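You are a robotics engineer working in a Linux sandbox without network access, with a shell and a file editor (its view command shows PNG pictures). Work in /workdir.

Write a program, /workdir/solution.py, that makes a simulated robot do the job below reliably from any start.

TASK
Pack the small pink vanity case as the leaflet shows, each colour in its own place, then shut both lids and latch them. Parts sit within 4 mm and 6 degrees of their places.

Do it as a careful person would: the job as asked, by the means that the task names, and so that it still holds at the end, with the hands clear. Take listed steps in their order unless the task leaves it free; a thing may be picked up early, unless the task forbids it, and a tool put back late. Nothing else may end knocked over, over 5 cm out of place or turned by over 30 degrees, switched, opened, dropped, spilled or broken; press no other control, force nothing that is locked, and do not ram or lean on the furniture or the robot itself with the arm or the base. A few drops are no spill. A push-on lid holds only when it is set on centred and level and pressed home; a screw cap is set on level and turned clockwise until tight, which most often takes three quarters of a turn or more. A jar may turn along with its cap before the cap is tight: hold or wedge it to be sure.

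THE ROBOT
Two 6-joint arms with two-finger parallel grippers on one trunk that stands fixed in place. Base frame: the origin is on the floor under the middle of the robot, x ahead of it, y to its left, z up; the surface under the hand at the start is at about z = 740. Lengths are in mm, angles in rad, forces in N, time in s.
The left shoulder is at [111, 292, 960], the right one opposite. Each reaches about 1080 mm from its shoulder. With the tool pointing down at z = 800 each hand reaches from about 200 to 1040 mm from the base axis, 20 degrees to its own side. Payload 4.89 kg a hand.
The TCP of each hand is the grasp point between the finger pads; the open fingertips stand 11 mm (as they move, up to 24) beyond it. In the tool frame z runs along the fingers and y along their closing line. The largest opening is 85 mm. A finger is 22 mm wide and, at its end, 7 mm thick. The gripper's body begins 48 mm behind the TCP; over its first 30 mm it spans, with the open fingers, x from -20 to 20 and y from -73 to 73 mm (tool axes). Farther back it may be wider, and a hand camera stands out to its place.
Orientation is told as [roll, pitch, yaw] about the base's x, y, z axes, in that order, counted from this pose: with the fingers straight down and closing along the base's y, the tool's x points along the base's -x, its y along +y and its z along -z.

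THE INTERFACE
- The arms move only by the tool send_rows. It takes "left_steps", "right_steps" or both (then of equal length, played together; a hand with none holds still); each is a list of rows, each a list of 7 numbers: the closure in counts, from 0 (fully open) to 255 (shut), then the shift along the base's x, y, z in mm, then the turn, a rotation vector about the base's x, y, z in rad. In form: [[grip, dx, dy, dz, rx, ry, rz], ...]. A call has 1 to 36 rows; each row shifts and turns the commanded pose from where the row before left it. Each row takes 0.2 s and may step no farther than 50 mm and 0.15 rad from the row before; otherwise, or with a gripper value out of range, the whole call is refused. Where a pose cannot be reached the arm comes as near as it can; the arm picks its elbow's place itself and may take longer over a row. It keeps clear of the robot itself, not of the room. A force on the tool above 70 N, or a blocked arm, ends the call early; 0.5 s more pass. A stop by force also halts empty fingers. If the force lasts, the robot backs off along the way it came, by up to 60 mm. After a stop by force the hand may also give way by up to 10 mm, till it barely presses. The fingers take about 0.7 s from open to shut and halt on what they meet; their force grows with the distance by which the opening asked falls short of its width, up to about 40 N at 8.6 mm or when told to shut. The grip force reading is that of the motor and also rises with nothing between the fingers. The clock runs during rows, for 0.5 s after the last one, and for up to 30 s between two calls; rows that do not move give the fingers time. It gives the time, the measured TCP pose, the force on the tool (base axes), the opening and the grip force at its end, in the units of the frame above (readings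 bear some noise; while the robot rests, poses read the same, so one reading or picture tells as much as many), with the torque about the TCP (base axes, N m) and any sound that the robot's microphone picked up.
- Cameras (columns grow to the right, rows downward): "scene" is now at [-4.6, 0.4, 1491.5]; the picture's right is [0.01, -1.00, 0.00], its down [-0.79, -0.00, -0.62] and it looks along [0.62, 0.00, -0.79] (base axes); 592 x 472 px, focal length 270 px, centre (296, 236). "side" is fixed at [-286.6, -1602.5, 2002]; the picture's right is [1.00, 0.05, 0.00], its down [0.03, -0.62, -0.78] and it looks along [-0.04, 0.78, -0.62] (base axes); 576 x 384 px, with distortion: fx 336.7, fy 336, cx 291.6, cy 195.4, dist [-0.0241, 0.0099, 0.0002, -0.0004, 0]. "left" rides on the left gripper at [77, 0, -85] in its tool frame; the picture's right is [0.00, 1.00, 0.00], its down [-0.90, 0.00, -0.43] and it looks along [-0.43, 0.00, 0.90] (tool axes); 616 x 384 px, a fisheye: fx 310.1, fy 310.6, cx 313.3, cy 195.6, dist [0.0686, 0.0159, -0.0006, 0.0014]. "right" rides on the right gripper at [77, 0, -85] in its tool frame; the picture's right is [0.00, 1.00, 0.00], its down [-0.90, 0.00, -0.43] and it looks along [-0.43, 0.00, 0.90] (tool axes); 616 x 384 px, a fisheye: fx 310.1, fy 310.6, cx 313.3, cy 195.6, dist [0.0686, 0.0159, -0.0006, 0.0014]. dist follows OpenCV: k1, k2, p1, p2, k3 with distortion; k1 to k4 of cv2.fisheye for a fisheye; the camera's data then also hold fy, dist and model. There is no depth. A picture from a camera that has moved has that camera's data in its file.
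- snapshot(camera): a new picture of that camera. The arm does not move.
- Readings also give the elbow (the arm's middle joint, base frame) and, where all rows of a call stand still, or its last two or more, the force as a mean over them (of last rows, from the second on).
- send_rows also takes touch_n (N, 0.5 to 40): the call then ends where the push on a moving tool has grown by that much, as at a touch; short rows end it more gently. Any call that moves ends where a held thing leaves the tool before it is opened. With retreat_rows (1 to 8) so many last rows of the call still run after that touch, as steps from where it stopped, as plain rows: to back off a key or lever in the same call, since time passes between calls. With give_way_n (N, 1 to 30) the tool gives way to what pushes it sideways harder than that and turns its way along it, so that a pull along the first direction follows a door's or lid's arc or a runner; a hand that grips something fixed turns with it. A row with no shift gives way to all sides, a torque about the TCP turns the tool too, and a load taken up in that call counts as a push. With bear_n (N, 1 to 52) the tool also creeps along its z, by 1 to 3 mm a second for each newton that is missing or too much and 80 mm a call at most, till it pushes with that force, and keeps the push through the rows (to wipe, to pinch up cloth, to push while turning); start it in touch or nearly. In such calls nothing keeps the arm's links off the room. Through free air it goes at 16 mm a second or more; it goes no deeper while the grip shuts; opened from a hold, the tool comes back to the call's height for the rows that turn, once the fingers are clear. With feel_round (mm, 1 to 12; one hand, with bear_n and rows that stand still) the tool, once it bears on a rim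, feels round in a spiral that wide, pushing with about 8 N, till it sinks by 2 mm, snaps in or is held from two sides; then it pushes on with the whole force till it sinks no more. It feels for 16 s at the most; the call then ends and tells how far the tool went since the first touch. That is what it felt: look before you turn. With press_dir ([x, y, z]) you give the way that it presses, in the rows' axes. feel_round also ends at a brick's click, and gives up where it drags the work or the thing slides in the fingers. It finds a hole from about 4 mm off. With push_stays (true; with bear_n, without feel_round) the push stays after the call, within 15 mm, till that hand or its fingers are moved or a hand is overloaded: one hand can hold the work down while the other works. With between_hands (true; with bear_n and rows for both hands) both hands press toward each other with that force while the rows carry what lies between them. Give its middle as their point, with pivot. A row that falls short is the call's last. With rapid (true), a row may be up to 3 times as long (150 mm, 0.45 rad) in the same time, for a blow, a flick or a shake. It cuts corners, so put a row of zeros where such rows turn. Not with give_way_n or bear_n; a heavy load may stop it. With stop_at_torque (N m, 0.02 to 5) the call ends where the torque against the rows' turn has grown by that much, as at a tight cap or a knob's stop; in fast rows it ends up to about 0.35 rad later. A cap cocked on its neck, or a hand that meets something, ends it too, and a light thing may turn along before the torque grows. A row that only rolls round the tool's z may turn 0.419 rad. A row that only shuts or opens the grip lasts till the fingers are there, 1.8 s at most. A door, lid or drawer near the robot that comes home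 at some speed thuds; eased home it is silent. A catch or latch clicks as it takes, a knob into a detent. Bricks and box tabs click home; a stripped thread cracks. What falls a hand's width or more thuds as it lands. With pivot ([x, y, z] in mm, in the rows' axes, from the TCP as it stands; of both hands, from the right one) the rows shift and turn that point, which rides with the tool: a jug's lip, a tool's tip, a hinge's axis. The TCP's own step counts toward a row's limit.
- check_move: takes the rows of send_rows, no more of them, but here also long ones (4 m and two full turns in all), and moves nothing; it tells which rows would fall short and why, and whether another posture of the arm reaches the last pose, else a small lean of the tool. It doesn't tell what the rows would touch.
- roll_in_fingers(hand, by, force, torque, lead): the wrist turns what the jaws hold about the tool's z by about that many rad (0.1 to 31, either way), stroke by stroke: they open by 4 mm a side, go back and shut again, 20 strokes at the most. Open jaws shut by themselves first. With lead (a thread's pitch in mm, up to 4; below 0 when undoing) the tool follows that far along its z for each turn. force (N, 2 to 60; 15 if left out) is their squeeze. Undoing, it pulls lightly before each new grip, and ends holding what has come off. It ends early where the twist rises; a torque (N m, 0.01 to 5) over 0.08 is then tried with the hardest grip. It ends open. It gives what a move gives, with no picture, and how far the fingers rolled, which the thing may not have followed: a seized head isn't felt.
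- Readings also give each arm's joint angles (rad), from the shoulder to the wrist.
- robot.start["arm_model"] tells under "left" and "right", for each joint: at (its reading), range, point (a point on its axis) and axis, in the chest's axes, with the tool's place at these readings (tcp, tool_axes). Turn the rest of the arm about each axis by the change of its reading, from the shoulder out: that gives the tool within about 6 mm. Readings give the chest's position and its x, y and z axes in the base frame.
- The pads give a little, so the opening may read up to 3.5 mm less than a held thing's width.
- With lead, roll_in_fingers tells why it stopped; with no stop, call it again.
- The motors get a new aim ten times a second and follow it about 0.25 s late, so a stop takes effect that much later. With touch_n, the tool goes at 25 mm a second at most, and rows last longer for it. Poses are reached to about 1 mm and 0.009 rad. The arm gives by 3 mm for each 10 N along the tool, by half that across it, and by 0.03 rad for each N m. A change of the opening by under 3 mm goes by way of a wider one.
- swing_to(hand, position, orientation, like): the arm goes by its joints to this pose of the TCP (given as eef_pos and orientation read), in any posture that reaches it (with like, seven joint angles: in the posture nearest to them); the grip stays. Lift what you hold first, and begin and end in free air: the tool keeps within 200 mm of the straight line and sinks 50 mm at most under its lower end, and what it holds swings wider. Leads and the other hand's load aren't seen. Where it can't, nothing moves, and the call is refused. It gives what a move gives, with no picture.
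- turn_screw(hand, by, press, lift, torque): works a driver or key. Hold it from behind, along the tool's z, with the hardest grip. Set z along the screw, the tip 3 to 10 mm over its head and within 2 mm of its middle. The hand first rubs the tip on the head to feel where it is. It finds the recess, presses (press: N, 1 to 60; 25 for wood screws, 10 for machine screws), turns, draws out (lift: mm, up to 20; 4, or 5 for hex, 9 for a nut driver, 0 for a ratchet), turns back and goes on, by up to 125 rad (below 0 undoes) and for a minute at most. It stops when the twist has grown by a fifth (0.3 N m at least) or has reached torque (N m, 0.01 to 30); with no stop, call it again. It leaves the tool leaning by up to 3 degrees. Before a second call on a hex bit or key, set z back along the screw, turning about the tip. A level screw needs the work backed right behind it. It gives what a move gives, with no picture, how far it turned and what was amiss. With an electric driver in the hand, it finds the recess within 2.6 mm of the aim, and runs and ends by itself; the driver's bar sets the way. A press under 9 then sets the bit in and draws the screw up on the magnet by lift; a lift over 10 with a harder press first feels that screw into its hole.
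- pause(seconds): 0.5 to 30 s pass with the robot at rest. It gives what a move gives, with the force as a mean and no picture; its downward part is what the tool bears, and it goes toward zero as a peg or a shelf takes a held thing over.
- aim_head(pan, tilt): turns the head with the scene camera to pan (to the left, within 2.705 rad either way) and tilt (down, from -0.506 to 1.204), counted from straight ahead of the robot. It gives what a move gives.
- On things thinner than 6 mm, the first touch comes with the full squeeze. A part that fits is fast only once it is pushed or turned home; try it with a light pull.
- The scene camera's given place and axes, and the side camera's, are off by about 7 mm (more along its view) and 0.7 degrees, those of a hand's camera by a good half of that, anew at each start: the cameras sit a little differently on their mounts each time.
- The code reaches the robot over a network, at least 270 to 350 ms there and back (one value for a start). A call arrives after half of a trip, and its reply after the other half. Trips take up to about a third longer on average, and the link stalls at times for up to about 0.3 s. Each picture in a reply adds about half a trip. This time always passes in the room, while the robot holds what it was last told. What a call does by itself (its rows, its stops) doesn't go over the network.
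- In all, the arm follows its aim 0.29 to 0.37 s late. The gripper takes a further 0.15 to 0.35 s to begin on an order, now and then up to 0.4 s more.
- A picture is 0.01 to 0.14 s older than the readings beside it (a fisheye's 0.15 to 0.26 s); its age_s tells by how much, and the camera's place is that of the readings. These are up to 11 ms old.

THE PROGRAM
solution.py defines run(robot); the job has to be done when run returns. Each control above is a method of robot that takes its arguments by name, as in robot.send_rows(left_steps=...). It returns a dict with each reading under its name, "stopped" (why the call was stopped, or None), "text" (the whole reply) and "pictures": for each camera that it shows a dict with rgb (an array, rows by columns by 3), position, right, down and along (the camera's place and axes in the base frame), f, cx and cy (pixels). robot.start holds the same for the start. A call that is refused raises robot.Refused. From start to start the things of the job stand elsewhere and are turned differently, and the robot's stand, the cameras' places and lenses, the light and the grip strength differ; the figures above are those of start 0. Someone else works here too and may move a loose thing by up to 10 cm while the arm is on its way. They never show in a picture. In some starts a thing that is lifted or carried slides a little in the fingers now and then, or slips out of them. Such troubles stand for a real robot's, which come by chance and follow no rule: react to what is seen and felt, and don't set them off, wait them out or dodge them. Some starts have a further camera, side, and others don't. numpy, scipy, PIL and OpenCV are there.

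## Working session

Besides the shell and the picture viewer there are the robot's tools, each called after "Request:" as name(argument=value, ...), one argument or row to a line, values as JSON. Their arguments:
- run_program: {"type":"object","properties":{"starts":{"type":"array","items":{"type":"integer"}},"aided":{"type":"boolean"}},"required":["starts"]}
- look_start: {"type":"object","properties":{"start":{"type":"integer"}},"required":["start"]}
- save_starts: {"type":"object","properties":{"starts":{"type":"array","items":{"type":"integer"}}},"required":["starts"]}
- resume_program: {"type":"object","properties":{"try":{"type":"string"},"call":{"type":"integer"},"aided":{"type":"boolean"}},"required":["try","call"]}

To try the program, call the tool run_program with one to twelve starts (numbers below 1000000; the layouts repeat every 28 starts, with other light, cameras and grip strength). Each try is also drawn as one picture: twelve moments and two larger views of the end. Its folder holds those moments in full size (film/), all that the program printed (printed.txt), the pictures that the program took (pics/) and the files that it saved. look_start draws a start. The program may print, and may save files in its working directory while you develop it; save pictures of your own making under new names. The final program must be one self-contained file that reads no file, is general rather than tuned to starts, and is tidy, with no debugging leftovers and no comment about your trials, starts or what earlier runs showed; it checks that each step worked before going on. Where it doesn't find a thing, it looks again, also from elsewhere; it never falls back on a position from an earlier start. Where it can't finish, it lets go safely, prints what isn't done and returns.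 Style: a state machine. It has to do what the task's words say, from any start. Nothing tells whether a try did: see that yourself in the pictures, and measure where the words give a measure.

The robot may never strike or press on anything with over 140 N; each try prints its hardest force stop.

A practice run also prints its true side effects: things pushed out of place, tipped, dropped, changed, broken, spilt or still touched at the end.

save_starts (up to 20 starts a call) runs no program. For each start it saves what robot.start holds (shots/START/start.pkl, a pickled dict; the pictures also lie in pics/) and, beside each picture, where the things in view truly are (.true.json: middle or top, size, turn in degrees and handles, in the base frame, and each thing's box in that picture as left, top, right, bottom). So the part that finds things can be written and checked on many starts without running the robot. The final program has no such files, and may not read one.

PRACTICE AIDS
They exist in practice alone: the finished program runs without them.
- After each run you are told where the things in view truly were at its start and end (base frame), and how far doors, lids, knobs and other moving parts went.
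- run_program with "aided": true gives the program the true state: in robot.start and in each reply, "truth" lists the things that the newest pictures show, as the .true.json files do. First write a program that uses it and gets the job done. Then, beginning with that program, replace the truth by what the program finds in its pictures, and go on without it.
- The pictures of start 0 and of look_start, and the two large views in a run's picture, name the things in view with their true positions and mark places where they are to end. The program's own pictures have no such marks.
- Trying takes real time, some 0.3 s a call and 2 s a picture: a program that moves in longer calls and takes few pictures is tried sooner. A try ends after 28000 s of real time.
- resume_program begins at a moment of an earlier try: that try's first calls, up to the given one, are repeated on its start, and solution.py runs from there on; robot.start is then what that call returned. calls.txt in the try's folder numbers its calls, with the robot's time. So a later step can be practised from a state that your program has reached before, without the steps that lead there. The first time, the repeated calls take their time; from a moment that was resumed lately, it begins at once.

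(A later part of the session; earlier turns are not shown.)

```bash
cd /workdir && cat src/d_plan.py; cat src/tap.py; cat mk.sh sm.py
```

```text
DOWN = np.diag([-1.0, 1.0, -1.0])
ROOMY, TIGHT = 12.0, 1.5
SPARE_SPOTS = np.r_[grid(span(-130, 150, 35), span(270, 410, 35), [MAT]),
                    grid(span(-100, 250, 35), span(490, 560, 35), [TABLE]), grid([250], span(350, 455, 35), [TABLE])]
ON_TABLE = Block((-150, 380), (-560, 560), (TABLE, RIM))
IN_CASE, UPRIGHT, ON_ITS_SIDE = range(3)
Grasp = collections.namedtuple("Grasp", "cost tool width opening away")


def tool_at(position, pitch=0.0, yaw=0.0):
    return Frame(position, turn(yaw * Z) @ turn(pitch * Y) @ DOWN)


def fingertip(opening):
    """How far the fingertips stand beyond the TCP."""
    return np.interp(opening, (18, 32, 45, 58.5, 72.6, 85), (24.1, 23.5, 21.8, 19.3, 15.5, 10.9))


def finger_solids(opening):
    """The two fingers from their tips to their links, in the tool's frame."""
    tip, w = fingertip(opening), opening / 2
    parts = [(11, w, w + 7, tip - 7, tip), (11, w, w + 13, tip - 43, tip - 8), (17, w, w + 30, tip - 58, tip - 43),
             (17, 30, 63 + 0.28 * w, -90, 0.24 * w - 45)]
    return [Block((-x, x), (s * y0, s * y1), (z0, z1)) for x, y0, y1, z0, z1 in parts for s in (1, -1)]


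@functools.cache
def gripper(opening):
    """Points on the gripper's surface in the tool's frame."""
    solids = finger_solids(opening) + [Block((-20, 20), (-40, 40), (-80, -48)), Rod((-200, -75), (38, 38)),
                                       Block((-55, -30), (-17, 17), (-120, -83)),
                                       Block((58, 104), (-24, 24), (-120, -78))]
    return np.concatenate([solid.surface(6 if i < 4 else 12) for i, solid in enumerate(solids)])


class Room:
    """The solids that a hand has to keep clear of, above a level floor."""

    def __init__(self, solids, floor):
        self.solids, self.floor = solids, floor
        corners = [solid.corners() for solid in solids]
        self.low, self.high = (np.array([end(c, 0) for c in corners]) for end in (np.min, np.max))

    def clearance(self, points, enough=ROOMY):
        least = enough
        near = ((points.max(0) > self.low - enough) & (points.min(0) < self.high + enough)).all(1)
        for i in np.flatnonzero(near):
            close = points[largest(np.maximum(self.low[i] - points, points - self.high[i])) < least]
            if len(close):
                least = min(least, self.solids[i].distance(close).min())
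        return least if points[:, 2].min() > self.floor + TIGHT else -1.0

    def untouched_by(self, points):
        return Room([solid for solid in self.solids if solid.distance(points).min() > TIGHT], self.floor)


def room_round(thing, solids):
    return Room(solids, thing.frame.out(thing.surface)[:, 2].min() - 0.5)


def swept(points, shifts):
    return (points + np.array(shifts)[:, None]).reshape(-1, 3)


def holds(thing):
    """The ways to hold the thing, the best first, each as its cost and the thing's frame in the tool's."""
    def hold(cost, tilt, point, beyond=0.0, width=thing.width):
        axes = turn(tilt * Y) @ DOWN
        return cost, Frame(np.array(point) + axes[:, 2] * (beyond - fingertip(width)), axes).inverse()

    tilts = np.radians([0, 12, -12, 24, -24, 36, -36])
    if thing.kind == "divider":
        return [hold(0, 0, (-14, 0, 8))]
    if thing.kind == "tray":
        return [hold(12 * abs(tilt), tilt, (0, 0, -3 + 11 * abs(math.sin(tilt)))) for tilt in tilts]
    if thing.kind == "box":
        found = [hold(14 * abs(tilt) + abs(x) / 6, tilt, (x, 0, -0.5 + 6 * abs(math.sin(tilt))))
                 for tilt in tilts[:5] for x in (0, 20, -20)]
        return sorted(found, key=lambda hold: hold[0]) + [hold(25, 0, (0, 0, 3.5))]
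    found, cap = [], np.ptp(thing.body[-1].zs)
    for tilt in np.r_[tilts, np.radians([-45, -58, 58, 75, -75, 90, -90, 108, -108, 125, -125])]:
        sin, cos = abs(math.sin(tilt)), math.cos(tilt)
        beyond = np.clip((thing.half[0] - 2.5 - 11 * abs(cos)) / (sin + 1e-6), 0, 10)
        depth = min(20 + 11 * sin, cap - 1.5) - (beyond * cos + 11 * sin if cos > 0 else (11 - 13 * cos) / sin)
        found.append(hold(10 * abs(tilt), tilt, (0, 0, thing.half[2] - depth), beyond))
        if sin > 0.8:
            found.append(hold(35 - 10 * sin, tilt, (0, 0, -20), beyond, 2 * thing.half[1]))
    return sorted(found, key=lambda hold: hold[0])


def between_pads(held, seen):
    """The hold as seen, but for what the pads don't allow: it only slides along them and turns about their normal."""
    return Frame(seen.origin * (1, 0, 1), turn(rotation_between(held, seen)[1] * Y) @ held.axes)


def fit_hold(thing, views, tool, held, blockers, trust):
    """How the thing sits in the fingers, in which it may have slid or turned. trust: the head start of held."""
    def agreement(frame, shifts, gap):
        return np.mean([np.sqrt(thing.match([view], frame, blockers, shifts, gap)[0]) for view in views], 0) ** 2

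    def fit(angle, shifts, play):
        pad = (fingertip(thing.width) - 8) * Z
        frame = tool @ Frame(pad, turn(angle * Y)) @ held.shifted(-pad)
        scores = agreement(frame, shifts, 2.0)
        frame = frame.shifted(shifts[scores.argmax()])
        if play is None:
            return scores.max()
        frame = thing.refine(views, frame, blockers, (4, 1, 4, 1e-3, play, 1e-3), tool.axes, (4, 3, 2))
        return agreement(frame, np.zeros((1, 3)), 1.5)[0], between_pads(held, tool.inverse() @ frame)

    slides = grid(span(-9, 9, 3), [0], span(-9, 21, 3)) @ tool.axes.T
    angles = sorted(span(-0.7, 0.7, 0.07), key=lambda angle: -fit(angle, slides, None))
    score, kept = fit(0, np.zeros((1, 3)), 1e-3)
    if kept.is_near(held, 4, 1):
        kept = kept.shifted((held.origin - kept.origin) / 2)
    slid = fit(0, slides if thing.kind == "tube" else swept(slides, np.outer((-21, 0, 21), tool.axes[:, 0])), 1e-3)
    turned = max((fit(angle, slides, 0.03) for angle in angles[:2]), key=lambda option: option[0])
    dev("fits", np.array([score, slid[0], turned[0]]), rotation_between(held, turned[1])[1] * 1000)
    return max((score + trust, kept), (slid[0] + 0.7 * trust, slid[1]), turned, key=lambda option: option[0])[1]


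def tool_frames(thing, frame, held):
    """The tool's frames that hold the thing at frame, or at a frame where it looks the same."""
    count = 24 if thing.kind == "tube" else 2
    if thing.kind == "tube" and frame.axes[2, 2] < 0.7:
        rolled = (frame @ held.inverse()).axes[:, 1]
        across = np.cross(Z, frame.axes[:, 2])
        frame, count = frame @ Frame.level(0, 0, 0, math.atan2(np.cross(rolled, across) @ frame.axes[:, 2],
                                                               rolled @ across)), 2
    tools = (frame @ Frame.level(0, 0, 0, 2 * math.pi * i / count) @ held.inverse() for i in range(count))
    return [tool for tool in tools if tool.axes[2, 2] < -0.48 and abs(tool.axes[2, 1]) < 0.3]


def hover(tool):
    """The two frames from which the tool goes down to a grasp: above the things, then back along the fingers."""
    back = tool.shifted(-55 * tool.axes[:, 2])
    return back.shifted(Z * max(0, 850 - back.out(gripper(40))[:, 2].min())), back


def way_in(hand, tool, opening, room):
    """The clearance with which the hand comes down to this frame; below 0 where it can't."""
    above, back = hover(tool)
    if not (hand.reaches(tool) and hand.reaches(above)):
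        return -1.0
    way = [part * (back.origin - tool.origin) for part in (0, 0.3, 0.6, 1)]
    way += [above.origin - tool.origin + height * Z for height in (0, 30, 70)]
    return min(room.clearance(swept(tool.out(gripper(opening)), way)), hand.elbow_room(tool, room))


def plan_grasp(hand, thing, frame, held, room):
    """The best way to take the thing so from that frame, with the first shift away after it."""
    options, width = [], thing.width_in(held)
    for tool in tool_frames(thing, frame, held):
        for extra, cost in ((20, 0), (10, 3), (6, 12)):
            clear = way_in(hand, tool, width + extra, room)
            if clear > TIGHT:
                options.append((cost + 2 * (ROOMY - clear) + hand.awkwardness(tool), tool, width + extra))
            if clear > ROOMY - 1.5 or clear < -7:
                break
    load = frame.out(thing.surface)
    for cost, tool, opening in sorted(options, key=lambda option: option[0])[:6]:
        parts = (tool.out(gripper(width)), room), (load, room.untouched_by(load))
        shifts = [-55 * tool.axes[:, 2]] + [14 * Z + far * way for far in (35, 80) for way in circle(8)]
        shifts = [15 * Z] + [shift for shift in shifts if hand.reaches(tool.shifted(shift))]
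        clears = []
        for shift in shifts[:1 if len(parts[1][1].solids) < len(room.solids) else None]:
            way = [3 * Z + part * shift for part in (0.3, 0.6, 1)] + [shift + rise * Z for rise in span(15, 150, 15)]
            clears.append(min(among.clearance(swept(points, way), 7) for points, among in parts))
            if clears[-1] == 7:
                break
        if max(clears) > TIGHT:
            return Grasp(cost + 7 - max(clears), tool, width, opening, shifts[np.argmax(clears)])
    return None


def plan_release(hand, thing, held, goals, room):
    """The best way to set the thing down at one of these frames: its cost and the tool's frame."""
    options, points = [], gripper(thing.width_in(held) + thing.slack)
    for tool in (tool for goal in goals for tool in tool_frames(thing, goal, held)):
        if hand.reaches(tool) and hand.reaches(tool.shifted(100 * Z)):
            way = swept(tool.out(points), [height * Z for height in (0, 20, 45, 80)])
            clear = min(room.clearance(way), hand.elbow_room(tool, room))
            if clear > 0.3:
                options.append((12 / (1 + clear / 2) + abs(tool.axes[0, 1]) + hand.awkwardness(tool), tool))
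    return min(options, key=lambda option: option[0], default=None)


def spare_places(hand, thing, room, upright):
    """Frames on free parts of the table at which the thing may be set down, and from which it is taken easily."""
    free = np.array([room.clearance(spot[None] + 12 * Z, 110) for spot in SPARE_SPOTS])
    order = np.argsort(-free + 0.05 * np.linalg.norm(SPARE_SPOTS[:, :2] - (0, 340), axis=1))
    usual = [held for _, held in (holds(thing)[:1] if upright else holds(thing)[5:9])]
    frames = []
    for x, y, z in SPARE_SPOTS[order[free[order] > max(thing.half[:2]) + 20]][:40]:
        if upright:
            yaws = [0] if thing.kind == "tube" else np.arange(4) * math.pi / 4
            spots = [Frame.level(x, y, z + thing.half[2], yaw) for yaw in yaws]
        else:
            spots = [lying(x, y, z + thing.half[0], yaw) for yaw in np.arange(8) * math.pi / 4]
        frames += [spot for spot in spots if room.clearance(spot.out(thing.surface) + 3 * Z) == ROOMY and any(
            way_in(hand, tool, thing.width + 20, room) > 8 for held in usual for tool in tool_frames(thing, spot, held))]
        if len(frames) > (3 if upright and thing.kind == "tube" else 16):
            break
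    return frames


def goals_for(hand, thing, room, stage):
    if stage == IN_CASE:
        return [thing.place]
    if thing.kind == "tube" or (thing.kind == "box" and stage == UPRIGHT):
        return spare_places(hand, thing, room, stage == UPRIGHT)
    return []


def plan_set_down(hand, thing, held, room, stage, goals):
    if stage == IN_CASE and held.axes[2, 2] > -0.75:
        return None
    return plan_release(hand, thing, held, goals, room)


def plan_pick(hand, thing, solids, first_stage=IN_CASE):
    """The grasp that best brings the thing nearer to its place: into the case, or first to a spare place."""
    here, there = room_round(thing, solids), Room(solids, TABLE)
    ways, best = holds(thing), None
    grasp_for = functools.cache(lambda i: plan_grasp(hand, thing, thing.frame, ways[i][1], here))
    goals = functools.cache(lambda stage: goals_for(hand, thing, there, stage))
    for stage, detour in list(enumerate((0, 14, 50)))[first_stage:]:
        for i, (cost, held) in enumerate(ways):
            if best and detour + cost + 2 >= best.cost:
                break
            grasp = grasp_for(i)
            release = grasp and plan_set_down(hand, thing, held, there, stage, goals(stage))
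            if release and not (best and detour + cost + grasp.cost + release[0] >= best.cost):
                best = grasp._replace(cost=detour + cost + grasp.cost + release[0])
                dev_plan = (stage, cost, grasp.cost, release[0], grasp.opening, grasp.away)
    dev("plan", thing.name, *(dev_plan if best else ["NONE"]))
    return best


def plan_shove(hand, thing, solids):
    """A push with shut fingertips that brings a low thing to where it can be taken: the tool's first and last frame."""
    room, itself = room_round(thing, solids), Room(thing.solids(), 0)
    load = thing.frame.out(thing.surface)
    ways = circle(16) @ turn(thing.frame.yaw * Z).T
    leans = [(pitch, yaw) for pitch in (0, 0.35, -0.35, 0.7, -0.7) for yaw in np.arange(8) * math.pi / 4]
    for far, way in ((far, way) for far in (50, 85, 130) for way in (*ways[::4], *ways[2::4], *ways[1::2])):
        there = thing.frame.shifted(far * way)
        slide = [part * far * way for part in (0.2, 0.4, 0.6, 0.8, 1)]
        if (not ON_TABLE.distance(there.origin) < 0 or room.clearance(swept(load + 3 * Z, slide)) < 5
                or not any(plan_grasp(hand, thing, there, held, room) for _, held in holds(thing)[:12:2])):
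            continue
        for pitch, yaw in leans:
            tool = tool_at(thing.frame.origin, pitch, yaw + thing.frame.yaw)
            tool = tool.shifted(-fingertip(0) * tool.axes[:, 2])
            tool = tool.shifted(Z * (max(room.floor, MAT) + 5 - tool.out(gripper(0))[:, 2].min()))
            behind = next(gap for gap in span(15, 200, 3) if way_in(
                hand, tool.shifted(-gap * way), 0, itself) > 5 or gap == 200)
            first, last = tool.shifted(-behind * way), tool.shifted((far + 5 - behind) * way)
            if (behind < max(thing.half) + 40 and min(way_in(hand, end, 0, room) for end in (first, last)) > 4
                    and room.clearance(swept(first.out(gripper(0)), slide)) > 4):
                dev("shove", thing.name, far, way, pitch, yaw, behind)
                return first, last
    return None




# ---- development logging (not part of the final program) ----
import pickle as _pk, time as _tm, traceback as _tb
_LOG = None
_TN={'green box':'wispy','lemon box':'hoop','lilac box':'brow','white box':'cotton'}
def _err(t,hand,f):
    if f is None: return 'NONE'
    o='at %s'%np.array2string(f.origin,precision=1,suppress_small=True)
    key=_TN.get(t.name) or [w for w in('lip','nail','tint','tray','divider') if w in t.name][0]
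    c=[x for x in _LOG.truth or [] if key in x['name']]
    if not c: return o
    C=np.round(hand.case.origin/50-[.66,.1,0])*50+[33,5,0]
    tr=min(c,key=lambda x:np.linalg.norm(x['centre']-C-f.origin))
    tilt=np.degrees(np.arccos(np.clip(f.axes[2,2],-1,1)))
    dy=0 if t.kind=='tube' else wrap(np.degrees(f.yaw)-tr['yaw']-(90 if t.kind=='box' else 0),180)
    return o+' ERR %s tilt %.1f/%d dyaw %.1f'%(np.array2string(f.origin+C-tr['centre'],precision=1,suppress_small=True),tilt,tr['tilt'],dy)
_F=lambda f: None if f is None else (f.origin,f.axes)
_G=lambda f: None if f is None else Frame(*f)
def _state(p):
    ix=lambda t: None if t is None else p.things.index(t)
    return dict(things=[(_F(t.frame),t.packed,t.score) for t in p.things],hands=[(_F(h.case),h.mount,h.gain,h.closure,_F(h.aim),{k:v for k,v in h.reply.items() if k not in('pictures','truth')}) for h in(p.left,p.right)],
        hand=p.hand.side,foot=_F(p.fixed[-1].frame),to_close=list(p.to_close),thing=ix(p.thing),held=_F(p.held),goal=_F(p.goal),target='place' if p.thing and p.target is p.thing.place else _F(p.target),inspected=p.inspected,
        grasp=p.grasp and (p.grasp.cost,_F(p.grasp.tool),p.grasp.opening,p.grasp.away,p.grasp.width))
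def _restore(p,s):
    for t,(f,k,sc) in zip(p.things,s['things']): t.frame,t.packed,t.score=_G(f),k,sc
    for h,(c,m,g,cl,aim,r) in zip((p.left,p.right),s['hands']): h.case,h.mount,h.gain,h.closure,h.aim,h.reply=_G(c),m,g,cl,_G(aim),r
    p.hand=getattr(p,s['hand']); p.fixed+=leaflet_solids(_G(s['foot'])); p.to_close=list(s['to_close']); p.thing=None if s['thing'] is None else p.things[s['thing']]
    p.goal=_G(s['goal']); p.target=p.thing.place if isinstance(s['target'],str) else _G(s['target']); p.inspected=s['inspected']
    if p.thing: p.hold(_G(s['held']))
    if s['grasp']: g=s['grasp']; p.grasp=Grasp(g[0],_G(g[1]),g[4] if len(g)>4 else p.thing and p.thing.width,g[2],g[3])
def dev(*a):
    if not _LOG or a[0] is None: return
    if a[0]=='==':
        import sys; _pk.dump((_LOG.n,a[1],_state(sys._getframe(1).f_locals['self'])),_LOG.st); _LOG.st.flush()
    if len(a)>3 and isinstance(a[1],Thing): a=(a[0],a[1].name,_err(*a[1:4]))+a[4:]
    _LOG.note(' '.join(np.array2string(x, precision=2 if abs(x).max()<5 else 1, suppress_small=True, max_line_width=200) if isinstance(x, np.ndarray) else ('%.2f' % x if isinstance(x, (float,np.floating)) else str(x)) for x in a))
class _Tap:
    def __init__(s, robot):
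        s.r = robot; s.start = robot.start; s.Refused = robot.Refused; s.f = open('log.pkl', 'wb'); s.txt = open('dev.txt', 'w'); s.st = open('states.pkl','wb'); s.n = 0; s.lastpic = -5; s.t = 0; s.truth = robot.start.get('truth'); s.cpu = _tm.process_time()
        s.put('start', {}, robot.start)
    def note(s, t):
        s.txt.write('[%d %.0f] %s\n' % (s.n, s.t, t)); s.txt.flush()
    def put(s, name, k, r):
        r2 = dict(r); r2['pictures'] = {c: dict(p, rgb=cv2.imencode('.png', p['rgb'])[1]) for c, p in (r.get('pictures') or {}).items()}
        _pk.dump((s.n, name, k, r2), s.f); s.f.flush(); s.t = r.get('t', s.t)
        if r.get('truth') and r['pictures']:
            s.truth = r['truth'] + (s.truth if s.lastpic == s.n - 1 else []); s.lastpic = s.n
    def __getattr__(s, name):
        def call(**k):
            c = _tm.process_time() - s.cpu
            if c > 2: s.note('cpu %.1f' % c)
            r = getattr(s.r, name)(**k); s.n += 1; s.put(name, k, r)
            if r.get('stopped'): s.note('STOP ' + str(r['stopped'])[:110])
            for l in r.get('text', '').split('\n'):
                if l.startswith('heard'): s.note(l)
            s.cpu = _tm.process_time()
            return r
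        return call
_run = run
def run(robot):
    global _LOG
    _LOG = _Tap(robot)
    try: _run(_LOG)
    except Exception:
        dev(_tb.format_exc()); raise
cd /workdir; cat src/[a-r]_*.py src/tap.py > solution.py; python -c "import ast;ast.parse(open('solution.py').read())"; wc -l solution.py
"""compact summary of runs: python sm.py 017 [-v]"""
import sys,glob,re,numpy as np
from lg import calls
def vec(l,key='ERR'):
    m=re.search(key+r' \[([^\]]*)\]',l); return np.array(m[1].split(),float) if m else None
for d in sorted(glob.glob('runs/%s*'%sys.argv[1]),key=lambda d:int(d.split('start')[1])):
    L=open(d+'/dev.txt').read().split('\n'); s=int(d.split('start')[1])
    print('#',d[5:],'L%d'%(s%28),L[-2].split(']')[0]+']',open(d+'/printed.txt').read().strip()[-150:])
    prev=''; first=True; fin={}
    for i,l in enumerate(L):
        if '] ' not in l: 
            if l: print('   ',l[:160])
            continue
        t=l.split('] ',1)[1]; show=False
        if t.startswith('== choose'): first=False
        if t.startswith('=='): show=t.split()[1] in('search','make_room','recover','give_up') or (t.split()[1]=='carry' and prev in('measure','seat','carry')) or (t.split()[1]=='inspect' and prev=='check'); prev=t.split()[1]
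        elif t.startswith('found'):
            e=vec(t); sc=float(t.split()[-1]); show=not first or sc<.3 or (e is not None and (abs(e[:2]).max()>2.5 or abs(e[2])>4))
        elif t.startswith('hover'): show=L[i+2].find('== search')>0 or float(re.search(r'(\d\.\d\d) \[[^\[]*$',t)[1])<.25
        elif t.startswith('held'): e=vec(t); show=(e is not None and (abs(e[:2]).max()>2.2 or abs(e[2])>5)) or '== carry' in L[i+1]
        elif t.startswith('seat'): v=np.array(t.split('[')[-1].strip(']').split(),float); show=abs(v[2])>4.5 or abs(v[:2]).max()>2.5
        elif t.startswith('sits'):
            m=re.search(r'(\d\.\d\d) \[([^\[]*)\] (\d)$',t); off=np.array(m[2].split(),float); e=vec(t); nm=re.match(r'sits (.*?) at',t)[1]
            show=float(m[1])<.22 or np.linalg.norm(off)>4
            if 'box' in nm or nm=='tray': fin[nm[:2]]='%s%s'%(np.round(off[:2],1).tolist(),'' if e is None else '/%s'%np.round(off[:2]-e[:2],0).tolist() if nm!='tray' else '')
        elif t.startswith('STOP'): show='as much as was asked' not in t or prev not in('seat','shut_lid','latch'); t=t[:100]
        elif t.startswith('heard'): show=not(prev=='latch' and 'click' in t)
        elif t.startswith('latch'): show='False' in t
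        elif t.startswith('ends'): a,b=map(float,t.split()[-2:]); show=max(a,b)>.3 and 'lip' in t
        elif t.startswith('cpu'): show=float(t.split()[1])>20
        else: show=t.startswith(('REACH','MISS','BARRED','AMISS','DROPPED','shove','Trace'))
        if show: print('  ',l.split(' ')[0][1:],prev if t.startswith(('STOP','heard','MISS')) else '',re.sub(r' +',' ',t).replace('np.float64','')[:175])
    print('   boxes',' '.join(k+v.replace(' ','') for k,v in fin.items()))
```

```bash
cd /workdir && cat src/c_things.py
```

```text
# hue and its half width in degrees, then the ranges of saturation and of brightness (the table's is 1)
COLOURS = {
    "red": (-2, 9, 0.48, 1.0, 0.35, 2.0), "pink": (-17, 13, 0.22, 0.52, 0.5, 2.0),
    "purple": (-76, 24, 0.2, 1.0, 0.2, 2.0), "orange": (22, 8, 0.52, 1.0, 0.58, 2.0),
    "teal": (170, 17, 0.2, 1.0, 0.28, 2.0), "yellow": (47, 9, 0.38, 1.0, 0.45, 2.0),
    "blue": (227, 16, 0.18, 1.0, 0.28, 2.0), "cream": (35, 12, 0.13, 0.43, 0.58, 2.0),
    "brown": (21, 13, 0.3, 1.0, 0.22, 0.75), "gold": (39, 6, 0.52, 1.0, 0.35, 2.0),
    "lemon": (49, 12, 0.33, 1.0, 0.42, 2.0), "green": (143, 12, 0.24, 1.0, 0.22, 2.0),
    "lilac": (-84, 16, 0.14, 0.58, 0.38, 2.0), "rose": (-16, 20, 0.08, 0.5, 0.42, 2.0),
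    "white": (0, 360, -1.0, 0.2, 0.7, 3.0), "grey": (0, 360, -1.0, 0.23, 0.42, 3.0),
    "dark": (0, 360, -1.0, 0.3, -1.0, 0.66),
}


def ramp(value, middle, width):
    return np.clip(0.5 + (value - middle) / width, 0, 1)


def largest(v):
    return np.maximum(np.maximum(v[..., 0], v[..., 1]), v[..., 2])


def foam_gain(views, case):
    """The gain for each colour that makes the foam grey and the table about 1."""
    spots = case.out(grid((-55, -25, 25, 55), span(-50, 50, 5), [FOAM]))
    foam = np.nanmedian(np.concatenate([view.sample(view.rgb, spots) for view in views]), 0)
    return np.array([0.415, 0.402, 0.42]) / foam


class ColourView(View):
    """A hand camera's picture in the case's frame, with the colours evened out. lenient: for shade and sheen."""

    def __init__(self, picture, mount, case, gain, fingers, lenient):
        super().__init__(picture)
        self.lenient = lenient
        self.correct(mount, case)
        self.even = cv2.GaussianBlur((self.rgb * gain).astype(np.float32), (0, 0), 0.6)
        self.hsv = cv2.cvtColor(np.minimum(self.even, float(252 * gain.min())), cv2.COLOR_RGB2HSV)
        self.open = np.ones_like(self.grey)
        for solid in fingers:
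            cv2.fillConvexPoly(self.open, cv2.convexHull(self.project(solid.surface(12)).round().astype(np.int32)), 0)
        self.open = cv2.erode(self.open, np.ones((5, 5)))
        self.glare = ramp(np.sort(self.rgb, 2), 243, 20) @ np.float32([0, 2, 1])
        self.maps = {}

    def like(self, colour):
        """How much each pixel looks like that colour."""
        if colour not in self.maps:
            hue, width, s0, s1, v0, v1 = COLOURS[colour]
            if self.lenient:
                width, s0, s1, v0, v1 = width + 3, 0.6 * s0, s1 + 0.1, 0.45 * v0, 1.7 * v1
            h, s, v = cv2.split(self.hsv)
            self.maps[colour] = (ramp(-abs(wrap(h - hue, 360)), -width - 6 * self.glare, 8)
                                 * ramp(s, s0 * 0.64 ** self.glare, 0.1) * ramp(-s, -s1, 0.1)
                                 * ramp(v, v0, 0.14) * ramp(-v, -v1, 0.14))
        return self.maps[colour]

    def standing_out(self, colour):
        """Where that colour shows. White, like the table's own, shows only as the bright side of an edge."""
        if colour != "white":
            return self.like(colour)
        grey = self.even.mean(2)
        return ramp(grey / (cv2.GaussianBlur(grey, (0, 0), 4) + 0.01), 1, 0.04) * self.like("grey")

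    def sees(self, points, blockers):
        """Which points are in the picture, and hidden neither by the fingers nor by these solids."""
        seen = self.sample(self.open, points) > 0.5
        for solid in blockers:
            seen &= ~solid.hides(points, self.camera.origin)
        return seen


class Block:
    """A box-shaped solid."""

    def __init__(self, xs, ys, zs, frame=Frame()):
        self.low, self.high = np.sort([xs, ys, zs], axis=1).T.astype(float)
        self.frame = frame

    def moved(self, frame):
        return Block(*zip(self.low, self.high), frame @ self.frame)

    def corners(self):
        return self.frame.out(grid(*zip(self.low, self.high)))

    def surface(self, step):
        points = grid(*(span(low, high, step) for low, high in zip(self.low, self.high)))
        return self.frame.out(points[((points == self.low) | (points == self.high)).any(1)])

    def distance(self, points):
        q = self.frame.into(points)
        gap = np.maximum(self.low - q, q - self.high)
        return np.sqrt(np.maximum(gap, 0) ** 2 @ np.ones(3)) + np.minimum(largest(gap), 0)

    def hides(self, points, eye):
        q = self.frame.into(points)
        way = self.frame.into(eye) - q + 1e-9
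        a, b = (self.low - q) / way, (self.high - q) / way
        return np.maximum(largest(np.minimum(a, b)), 0.01) < np.minimum(-largest(-np.maximum(a, b)), 1)


class Rod:
    """A round solid along its frame's z."""

    def __init__(self, zs, radii, frame=Frame()):
        self.zs, self.radii, self.frame = zs, radii, frame

    def moved(self, frame):
        return Rod(self.zs, self.radii, frame @ self.frame)

    def corners(self):
        return self.frame.out(np.concatenate([circle(24) * r + z * Z for z, r in zip(self.zs, self.radii)]))

    def surface(self, step):
        ring = circle(round(2 * math.pi * max(self.radii) / step)) * max(self.radii)
        return self.frame.out(np.concatenate([ring + z * Z for z in span(self.zs[0], self.zs[-1], step)]))

    def distance(self, points):
        q = self.frame.into(points)
        side = np.hypot(q[..., 0], q[..., 1]) - max(self.radii)
        end = np.maximum(self.zs[0] - q[..., 2], q[..., 2] - self.zs[-1])
        return np.hypot(np.maximum(side, 0), np.maximum(end, 0)) + np.minimum(np.maximum(side, end), 0)


class Thing:
    """A part to pack. pieces: what pictures show of it, with the colours. The fingers close along its y."""

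    def __init__(self, name, kind, width, place, pieces, telling=0, body=None):
        self.name, self.kind, self.width, self.place, self.pieces = name, kind, width, place, pieces
        self.body = body or [piece for piece, _ in pieces]
        self.hulls = [piece.corners() for piece, _ in pieces]
        self.half = np.concatenate([solid.corners() for solid in self.body]).max(0)
        self.telling, self.slack = pieces[telling], 4.5 if kind == "box" else 8
        self.step = name.split()[-1]
        self.frame, self.score, self.packed = None, 0.0, False

    def surface(self):
        return np.concatenate([solid.surface(max(self.half) / 6) for solid in self.body])

    def solids(self, frame=None):
        return [solid.moved(frame or self.frame) for solid in self.body]

    def width_in(self, held):
        """How thick the thing is where the pads meet it. held: its frame in the tool's."""
        return 2 * self.half[1] if self.kind == "tube" and held.into(18 * Z)[2] < -4 else self.width

    def same_place(self, frame, other, within=6.0):
        """Whether these frames are, for this thing, much the same."""
        moved = np.concatenate(self.hulls) @ (other.axes - frame.axes).T
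        turned = self.half[2] * abs(other.axes - frame.axes)[:, 2].max() if self.kind == "tube" else abs(moved).max()
        return (abs(frame.into(other.origin)) < within + 0.04 * self.half).all() and turned < 1.5 * within

    def outline(self, view, frame, spacing=3.0):
        """The pieces' visible outlines: points in the thing's frame, outward normals in the picture, pieces."""
        eye = frame.into(view.camera.origin)[2]
        found, nearer = [], []
        for i in sorted(range(len(self.hulls)), key=lambda i: abs(self.hulls[i][:, 2].mean() - eye)):
            uv = view.project(frame.out(self.hulls[i]))
            order = cv2.convexHull(uv.astype(np.float32), returnPoints=False)[:, 0]
            order = np.r_[order, order[0]]
            sides = np.diff(uv[order], axis=0)
            lengths = np.r_[0, np.cumsum(np.linalg.norm(sides, axis=1))]
            count = int(np.clip(lengths[-1] / spacing, 4, 270 / spacing))
            along = (np.arange(count) + 0.5) * lengths[-1] / count
            points = np.stack([np.interp(along, lengths, c) for c in self.hulls[i][order].T], 1)
            normals = unit(sides[:, ::-1] * (1, -1))
            at, keep = view.project(frame.out(points)), np.ones(count, bool)
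            for corners, outward in nearer:
                keep &= ((at[:, None] - corners) * outward).sum(-1).max(1) > 1
            nearer.append((uv[order[:-1]], normals))
            found.append((points[keep], normals[np.searchsorted(lengths, along) - 1][keep], np.full(keep.sum(), i)))
        return [np.concatenate(column) for column in zip(*found)]

    def evidence(self, view, uv, normals, pieces, gap):
        """How much the picture shows an edge at uv, with the piece's colour inside it."""
        normals = normals.reshape(len(uv), *[1] * (uv.ndim - 2), 2)
        inside, outside = (pixels(view.even, uv + side * gap * normals) for side in (-1, 1))
        contrast = np.sqrt((inside - outside) ** 2 @ np.ones(3)) / ((inside + outside) @ np.ones(3) / 3 + 0.4)
        likeness = np.zeros(contrast.shape)
        for i in set(pieces):
            likeness[pieces == i] = pixels(view.like(self.pieces[i][1]), (uv - max(gap, 2) * normals)[pieces == i])
        return np.nan_to_num(contrast), np.nan_to_num(likeness)

    def match(self, views, frame, blockers, shifts=np.zeros((1, 3)), gap=1.5):
        """How well the pictures show the thing at each shift from frame, and how many pictures' worth they show."""
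        total, worth = np.zeros(len(shifts)), 0.0
        for view in views:
            if not np.isfinite(view.sample(view.grey, frame.origin)):
                continue
            points, normals, pieces = self.outline(view, frame, 2 * gap)
            points = frame.out(points)
            seen = view.sees(points, blockers)
            if seen.mean() > 0.3:
                uv = view.project(points[seen, None] + shifts)
                contrast, likeness = self.evidence(view, uv, normals[seen], pieces[seen], gap)
                total += (np.clip(contrast / 0.1 - 0.15, 0, 1) * likeness).sum(0) / len(seen)
                worth += seen.mean()
        return total / (worth + 0.25), worth

    def refine(self, views, frame, blockers, doubt, basis=np.eye(3), reaches=(5, 3, 2)):
        """Lays the outline onto the pictures' edges. doubt: how far frame may shift and turn, in basis's axes."""
        def placed(x):
            return frame.nudged(np.r_[basis @ x[:3], basis @ x[3:]])

        def misses(x):
            now = placed(x)
            return np.concatenate([((view.project(now.out(points)) - uv) * normals).sum(1)
                                   for view, points, uv, normals in edges])

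        x = np.zeros(6)
        for reach in reaches:
            edges, now, offsets = [], placed(x), span(-reach, reach, 0.5)
            for view in views:
                points, normals, pieces = self.outline(view, now)
                uv = view.project(now.out(points))
                contrast, likeness = self.evidence(view, uv[:, None] + normals[:, None] * offsets[:, None],
                                                   normals, pieces, 0.8)
                rough, strength = peaks(contrast * (0.1 + likeness) * (1 - 0.4 * (offsets / reach) ** 2), offsets)
                found = peaks(np.where(abs(offsets - rough[:, None]) < 1.6, contrast, 0), offsets)[0]
                good = (strength > 0.015) & view.sees(now.out(points), blockers)
                edges.append((view, points[good], (uv + normals * found[:, None])[good], normals[good]))
            x = solve(misses, x, np.zeros(6), np.array(doubt, float) / 3, 0.2 * reach, 1)[0]
        return placed(x)


def divider(name, slot):
    pieces = [(Block((-89, 89), (-1.5, 1.5), (-30, 30)), "rose")]
    return Thing(name + " divider", "divider", 3, Frame.level(slot, 0, FLOOR + 30, QUARTER), pieces)


def lipstick(colour, hole):
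    pieces = [(Rod((-36, -11), (10.6, 10.6)), colour), (Rod((-11, -6), (10.6, 10.6)), "gold"),
              (Rod((-6, 36), (10.6, 10.6)), colour)]
    return Thing(colour + " lip colour", "tube", 21.5, Frame.level(*hole[:2], FLOOR + 36), pieces, 2)


def lacquer(colour, hole):
    pieces = [(Rod((-36, -1, 4), (14, 14, 9)), colour), (Rod((4, 36), (8.5, 7.6)), "grey")]
    return Thing(colour + " nail lacquer", "tube", 16, Frame.level(*hole[:2], FLOOR + 36), pieces)


def tint(colour, hole):
    pieces = [(Rod((-36.5, 10.5, 14.5), (17.6, 17.6, 12.5)), colour), (Rod((14.5, 36.5), (12, 12)), "gold")]
    return Thing(colour + " skin tint", "tube", 24, Frame.level(*hole[:2], FLOOR + 36.5), pieces,
                 int(colour == "cream"))


def tray():
    xs, ys = (-87.5, 87.5), (-117, 117)
    pieces = [(Block((-84, 84), (-113.6, 113.6), (0.9, 1)), "dark"), (Block((-22, 22), (-3, 3), (19.9, 20)), "grey")]
    body = ([Block(xs, ys, (-20, -17)), Block((-22, 22), (-3, 3), (-17, 20)), Block((-1.5, 1.5), ys, (-17, -7))]
            + [Block((84.5 * s, 87.5 * s), ys, (-17, 1)) for s in (1, -1)]
            + [Block(xs, (114 * s, 117 * s), (-17, 1)) for s in (1, -1)])
    return Thing("tray", "tray", 6, Frame.level(0, 0, LEDGE + 20, QUARTER), pieces, 0, body)


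def box(colour, length, back, left):
    xs = (-length / 2, length / 2)
    pieces = [(Block(xs, (-26, 26), (-10, 9.9)), "grey" if colour == "white" else colour),
              (Block(xs, (-26, 26), (9.9, 10)), colour)]
    return Thing(colour + " box", "box", 52, Frame.level(57.7 * back, 42.6 * left, LEDGE + 12.3), pieces, 1)


def packing_list():
    """The parts in the leaflet's order, each with the place that the leaflet shows for its colour."""
    return [divider("back", SLOTS[0]), divider("front", SLOTS[1]),
            *map(lipstick, ("red", "pink", "purple", "orange"), HOLES[:4]),
            *map(lacquer, ("teal", "yellow", "blue"), HOLES[4:7]), *map(tint, ("cream", "brown"), HOLES[7:]), tray(),
            box("green", 90, 1, 1), box("lemon", 70, 1, -1), box("lilac", 90, -1, 1), box("white", 90, -1, -1)]


def lid_frame(side, angle):
    """The hinge of the left (1) or right (-1) lid."""
    return Frame((0, 97 * side, RIM), turn(-side * angle * X))


CELL = 4.0
OPEN = math.radians(135)
BODY = Block((-125, 125), (-95, 95), (MAT, RIM))
SHELL = ([Block((119.5 * s, 125 * s), (-95, 95), (MAT, RIM)) for s in (1, -1)]
         + [Block((-125, 125), (89.5 * s, 95 * s), (MAT, RIM)) for s in (1, -1)]
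         + [Block((111 * s, 120 * s), (-90, 90), (LEDGE - 5, LEDGE)) for s in (1, -1)])
PADDING = Block((-120, 120), (-90, 90), (MAT, FOAM))
OPEN_LIDS = ([Block((-125, 125), (0, -97 * s), (0, 35), lid_frame(s, OPEN)) for s in (1, -1)]
             + [Block((x - 22, x + 22), (-228, -168), (812, 872)) for x in (75, -75)])


def leaflet_solids(foot):
    sheet = Block((0, 6), (-215, 215), (0, 300), foot @ Frame(axes=turn(LEAFLET_LEAN * Y)))
    return [sheet, Block((60, 200), (-215, 215), (0, 110), foot), Block((120, 200), (-215, 215), (0, 220), foot)]


def footprint(half, yaw):
    """A filter, in cells of the map, that answers to a patch with this rectangular outline."""
    cells = CELL * np.arange(-(max(half) // CELL) - 6, max(half) // CELL + 7)
    gap = Block((-half[0], half[0]), (-half[1], half[1]), (-99, 99), Frame.level(0, 0, 0, yaw)).distance(
        grid(cells, cells, [0])).reshape(len(cells), -1)
    return -gap * np.exp(-(gap / 6) ** 2)


def likely_spots(thing, views, area, blockers, floor):
    """Where the pictures agree on a patch of the thing's colour and size: x, y and yaw, the likeliest first."""
    piece, colour = thing.telling
    middle = piece.corners()[:, 2].mean() + thing.half[2]
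    heights = {"tube": (thing.half[0], middle), "divider": (45,)}.get(thing.kind, (middle,))
    xs, ys = (np.arange(*limits, CELL) for limits in area)
    points = grid(xs, ys, floor + np.array(heights))
    total, count = np.zeros(len(points)), np.zeros(len(points))
    for view in views:
        seen = view.sees(points, blockers)
        total += seen * np.nan_to_num(view.sample(view.standing_out(colour), points))
        count += seen
    agreed = ((total / (count + 0.5)) ** 2).reshape(len(xs), len(ys), -1).max(2)
    yaws = np.arange(45) * math.pi / 45
    if thing.kind == "tube":
        answers = np.array([cv2.GaussianBlur(agreed, (0, 0), 7 / CELL)])
    else:
        answers = np.array([cv2.filter2D(agreed, -1, footprint(np.maximum(thing.half[:2], 7), yaw)) for yaw in yaws])
    best = answers.max(0)
    tops = np.argwhere((best == cv2.dilate(best, np.ones((7, 7)))) & (best > 0.02))
    return [(xs[i], ys[j], yaws[answers[:, i, j].argmax()]) for i, j in sorted(tops, key=lambda top: -best[tuple(top)])]


def settle(thing, views, frames, blockers, reach):
    """The best fit of a resting thing that starts near one of these frames, with its score."""
    shifts = grid(span(-reach, reach, 4.5), span(-reach, reach, 4.5), [0])
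    near = sorted((view for view in views if view.sees(frames[0].origin, blockers)),
                  key=lambda view: np.linalg.norm(view.camera.origin - frames[0].origin))[:3]
    starts = []
    for frame in frames:
        scores = thing.match(near, frame, blockers, shifts, 3.0)[0]
        starts.append((scores.max(), Frame(frame.origin + shifts[scores.argmax()], frame.axes)))
    fits = []
    for _, frame in starts[:1] + sorted(starts[1:], key=lambda start: -start[0])[:2]:
        standing = thing.kind == "tube" and frame.axes[2, 2] > 0.9
        doubt = (10, 10, 3) + ((0.005, 0.005, 1e-4) if standing else (0.06, 0.06, 0.3))
        frame = thing.refine(views, frame, blockers, doubt, reaches=(6, 4, 3, 2))
        fits.append((thing.match(views, frame, blockers)[0][0], frame))
    return max(fits, key=lambda fit: fit[0])


def locate(thing, views, area, blockers, taken, floor=(TABLE + MAT) / 2):
    """Searches the area for the thing, away from the solids that are taken. Gives the best score and frame."""
    spots = [spot for spot in likely_spots(thing, views, area, blockers, floor)
             if not any(solid.distance(np.r_[spot[:2], solid.frame.origin[2]]) < 2 for solid in taken)]
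    best = 0.0, None
    for x, y, yaw in spots[:4]:
        frames = [Frame.level(x, y, floor + thing.half[2], yaw)]
        if thing.kind == "tube":
            middle = Frame(-thing.telling[0].corners().mean(0))
            frames += [lying(x, y, floor + thing.half[0], way) @ middle for way in np.arange(20) * math.pi / 10]
        score, frame = settle(thing, views, frames, blockers, 18 if thing.kind == "tube" else 9)
        if frame.axes[2, 2] < 0.5:
            reverse = settle(thing, views, [frame @ Frame(axes=turn(math.pi * Y))], blockers, 0)
            dev("ends", thing.name, score, reverse[0])
            score, frame = max((score, frame), reverse, key=lambda fit: fit[0])
        if score > best[0] and not any(solid.distance(frame.origin) < 5 for solid in taken):
            best = score, frame
        if best[0] > 0.55:
            break
    return best


def lying(x, y, z, yaw):
    """The frame of a tube on its side, with its top toward yaw."""
    return Frame((x, y, z), turn(yaw * Z) @ turn(QUARTER * Y))
```

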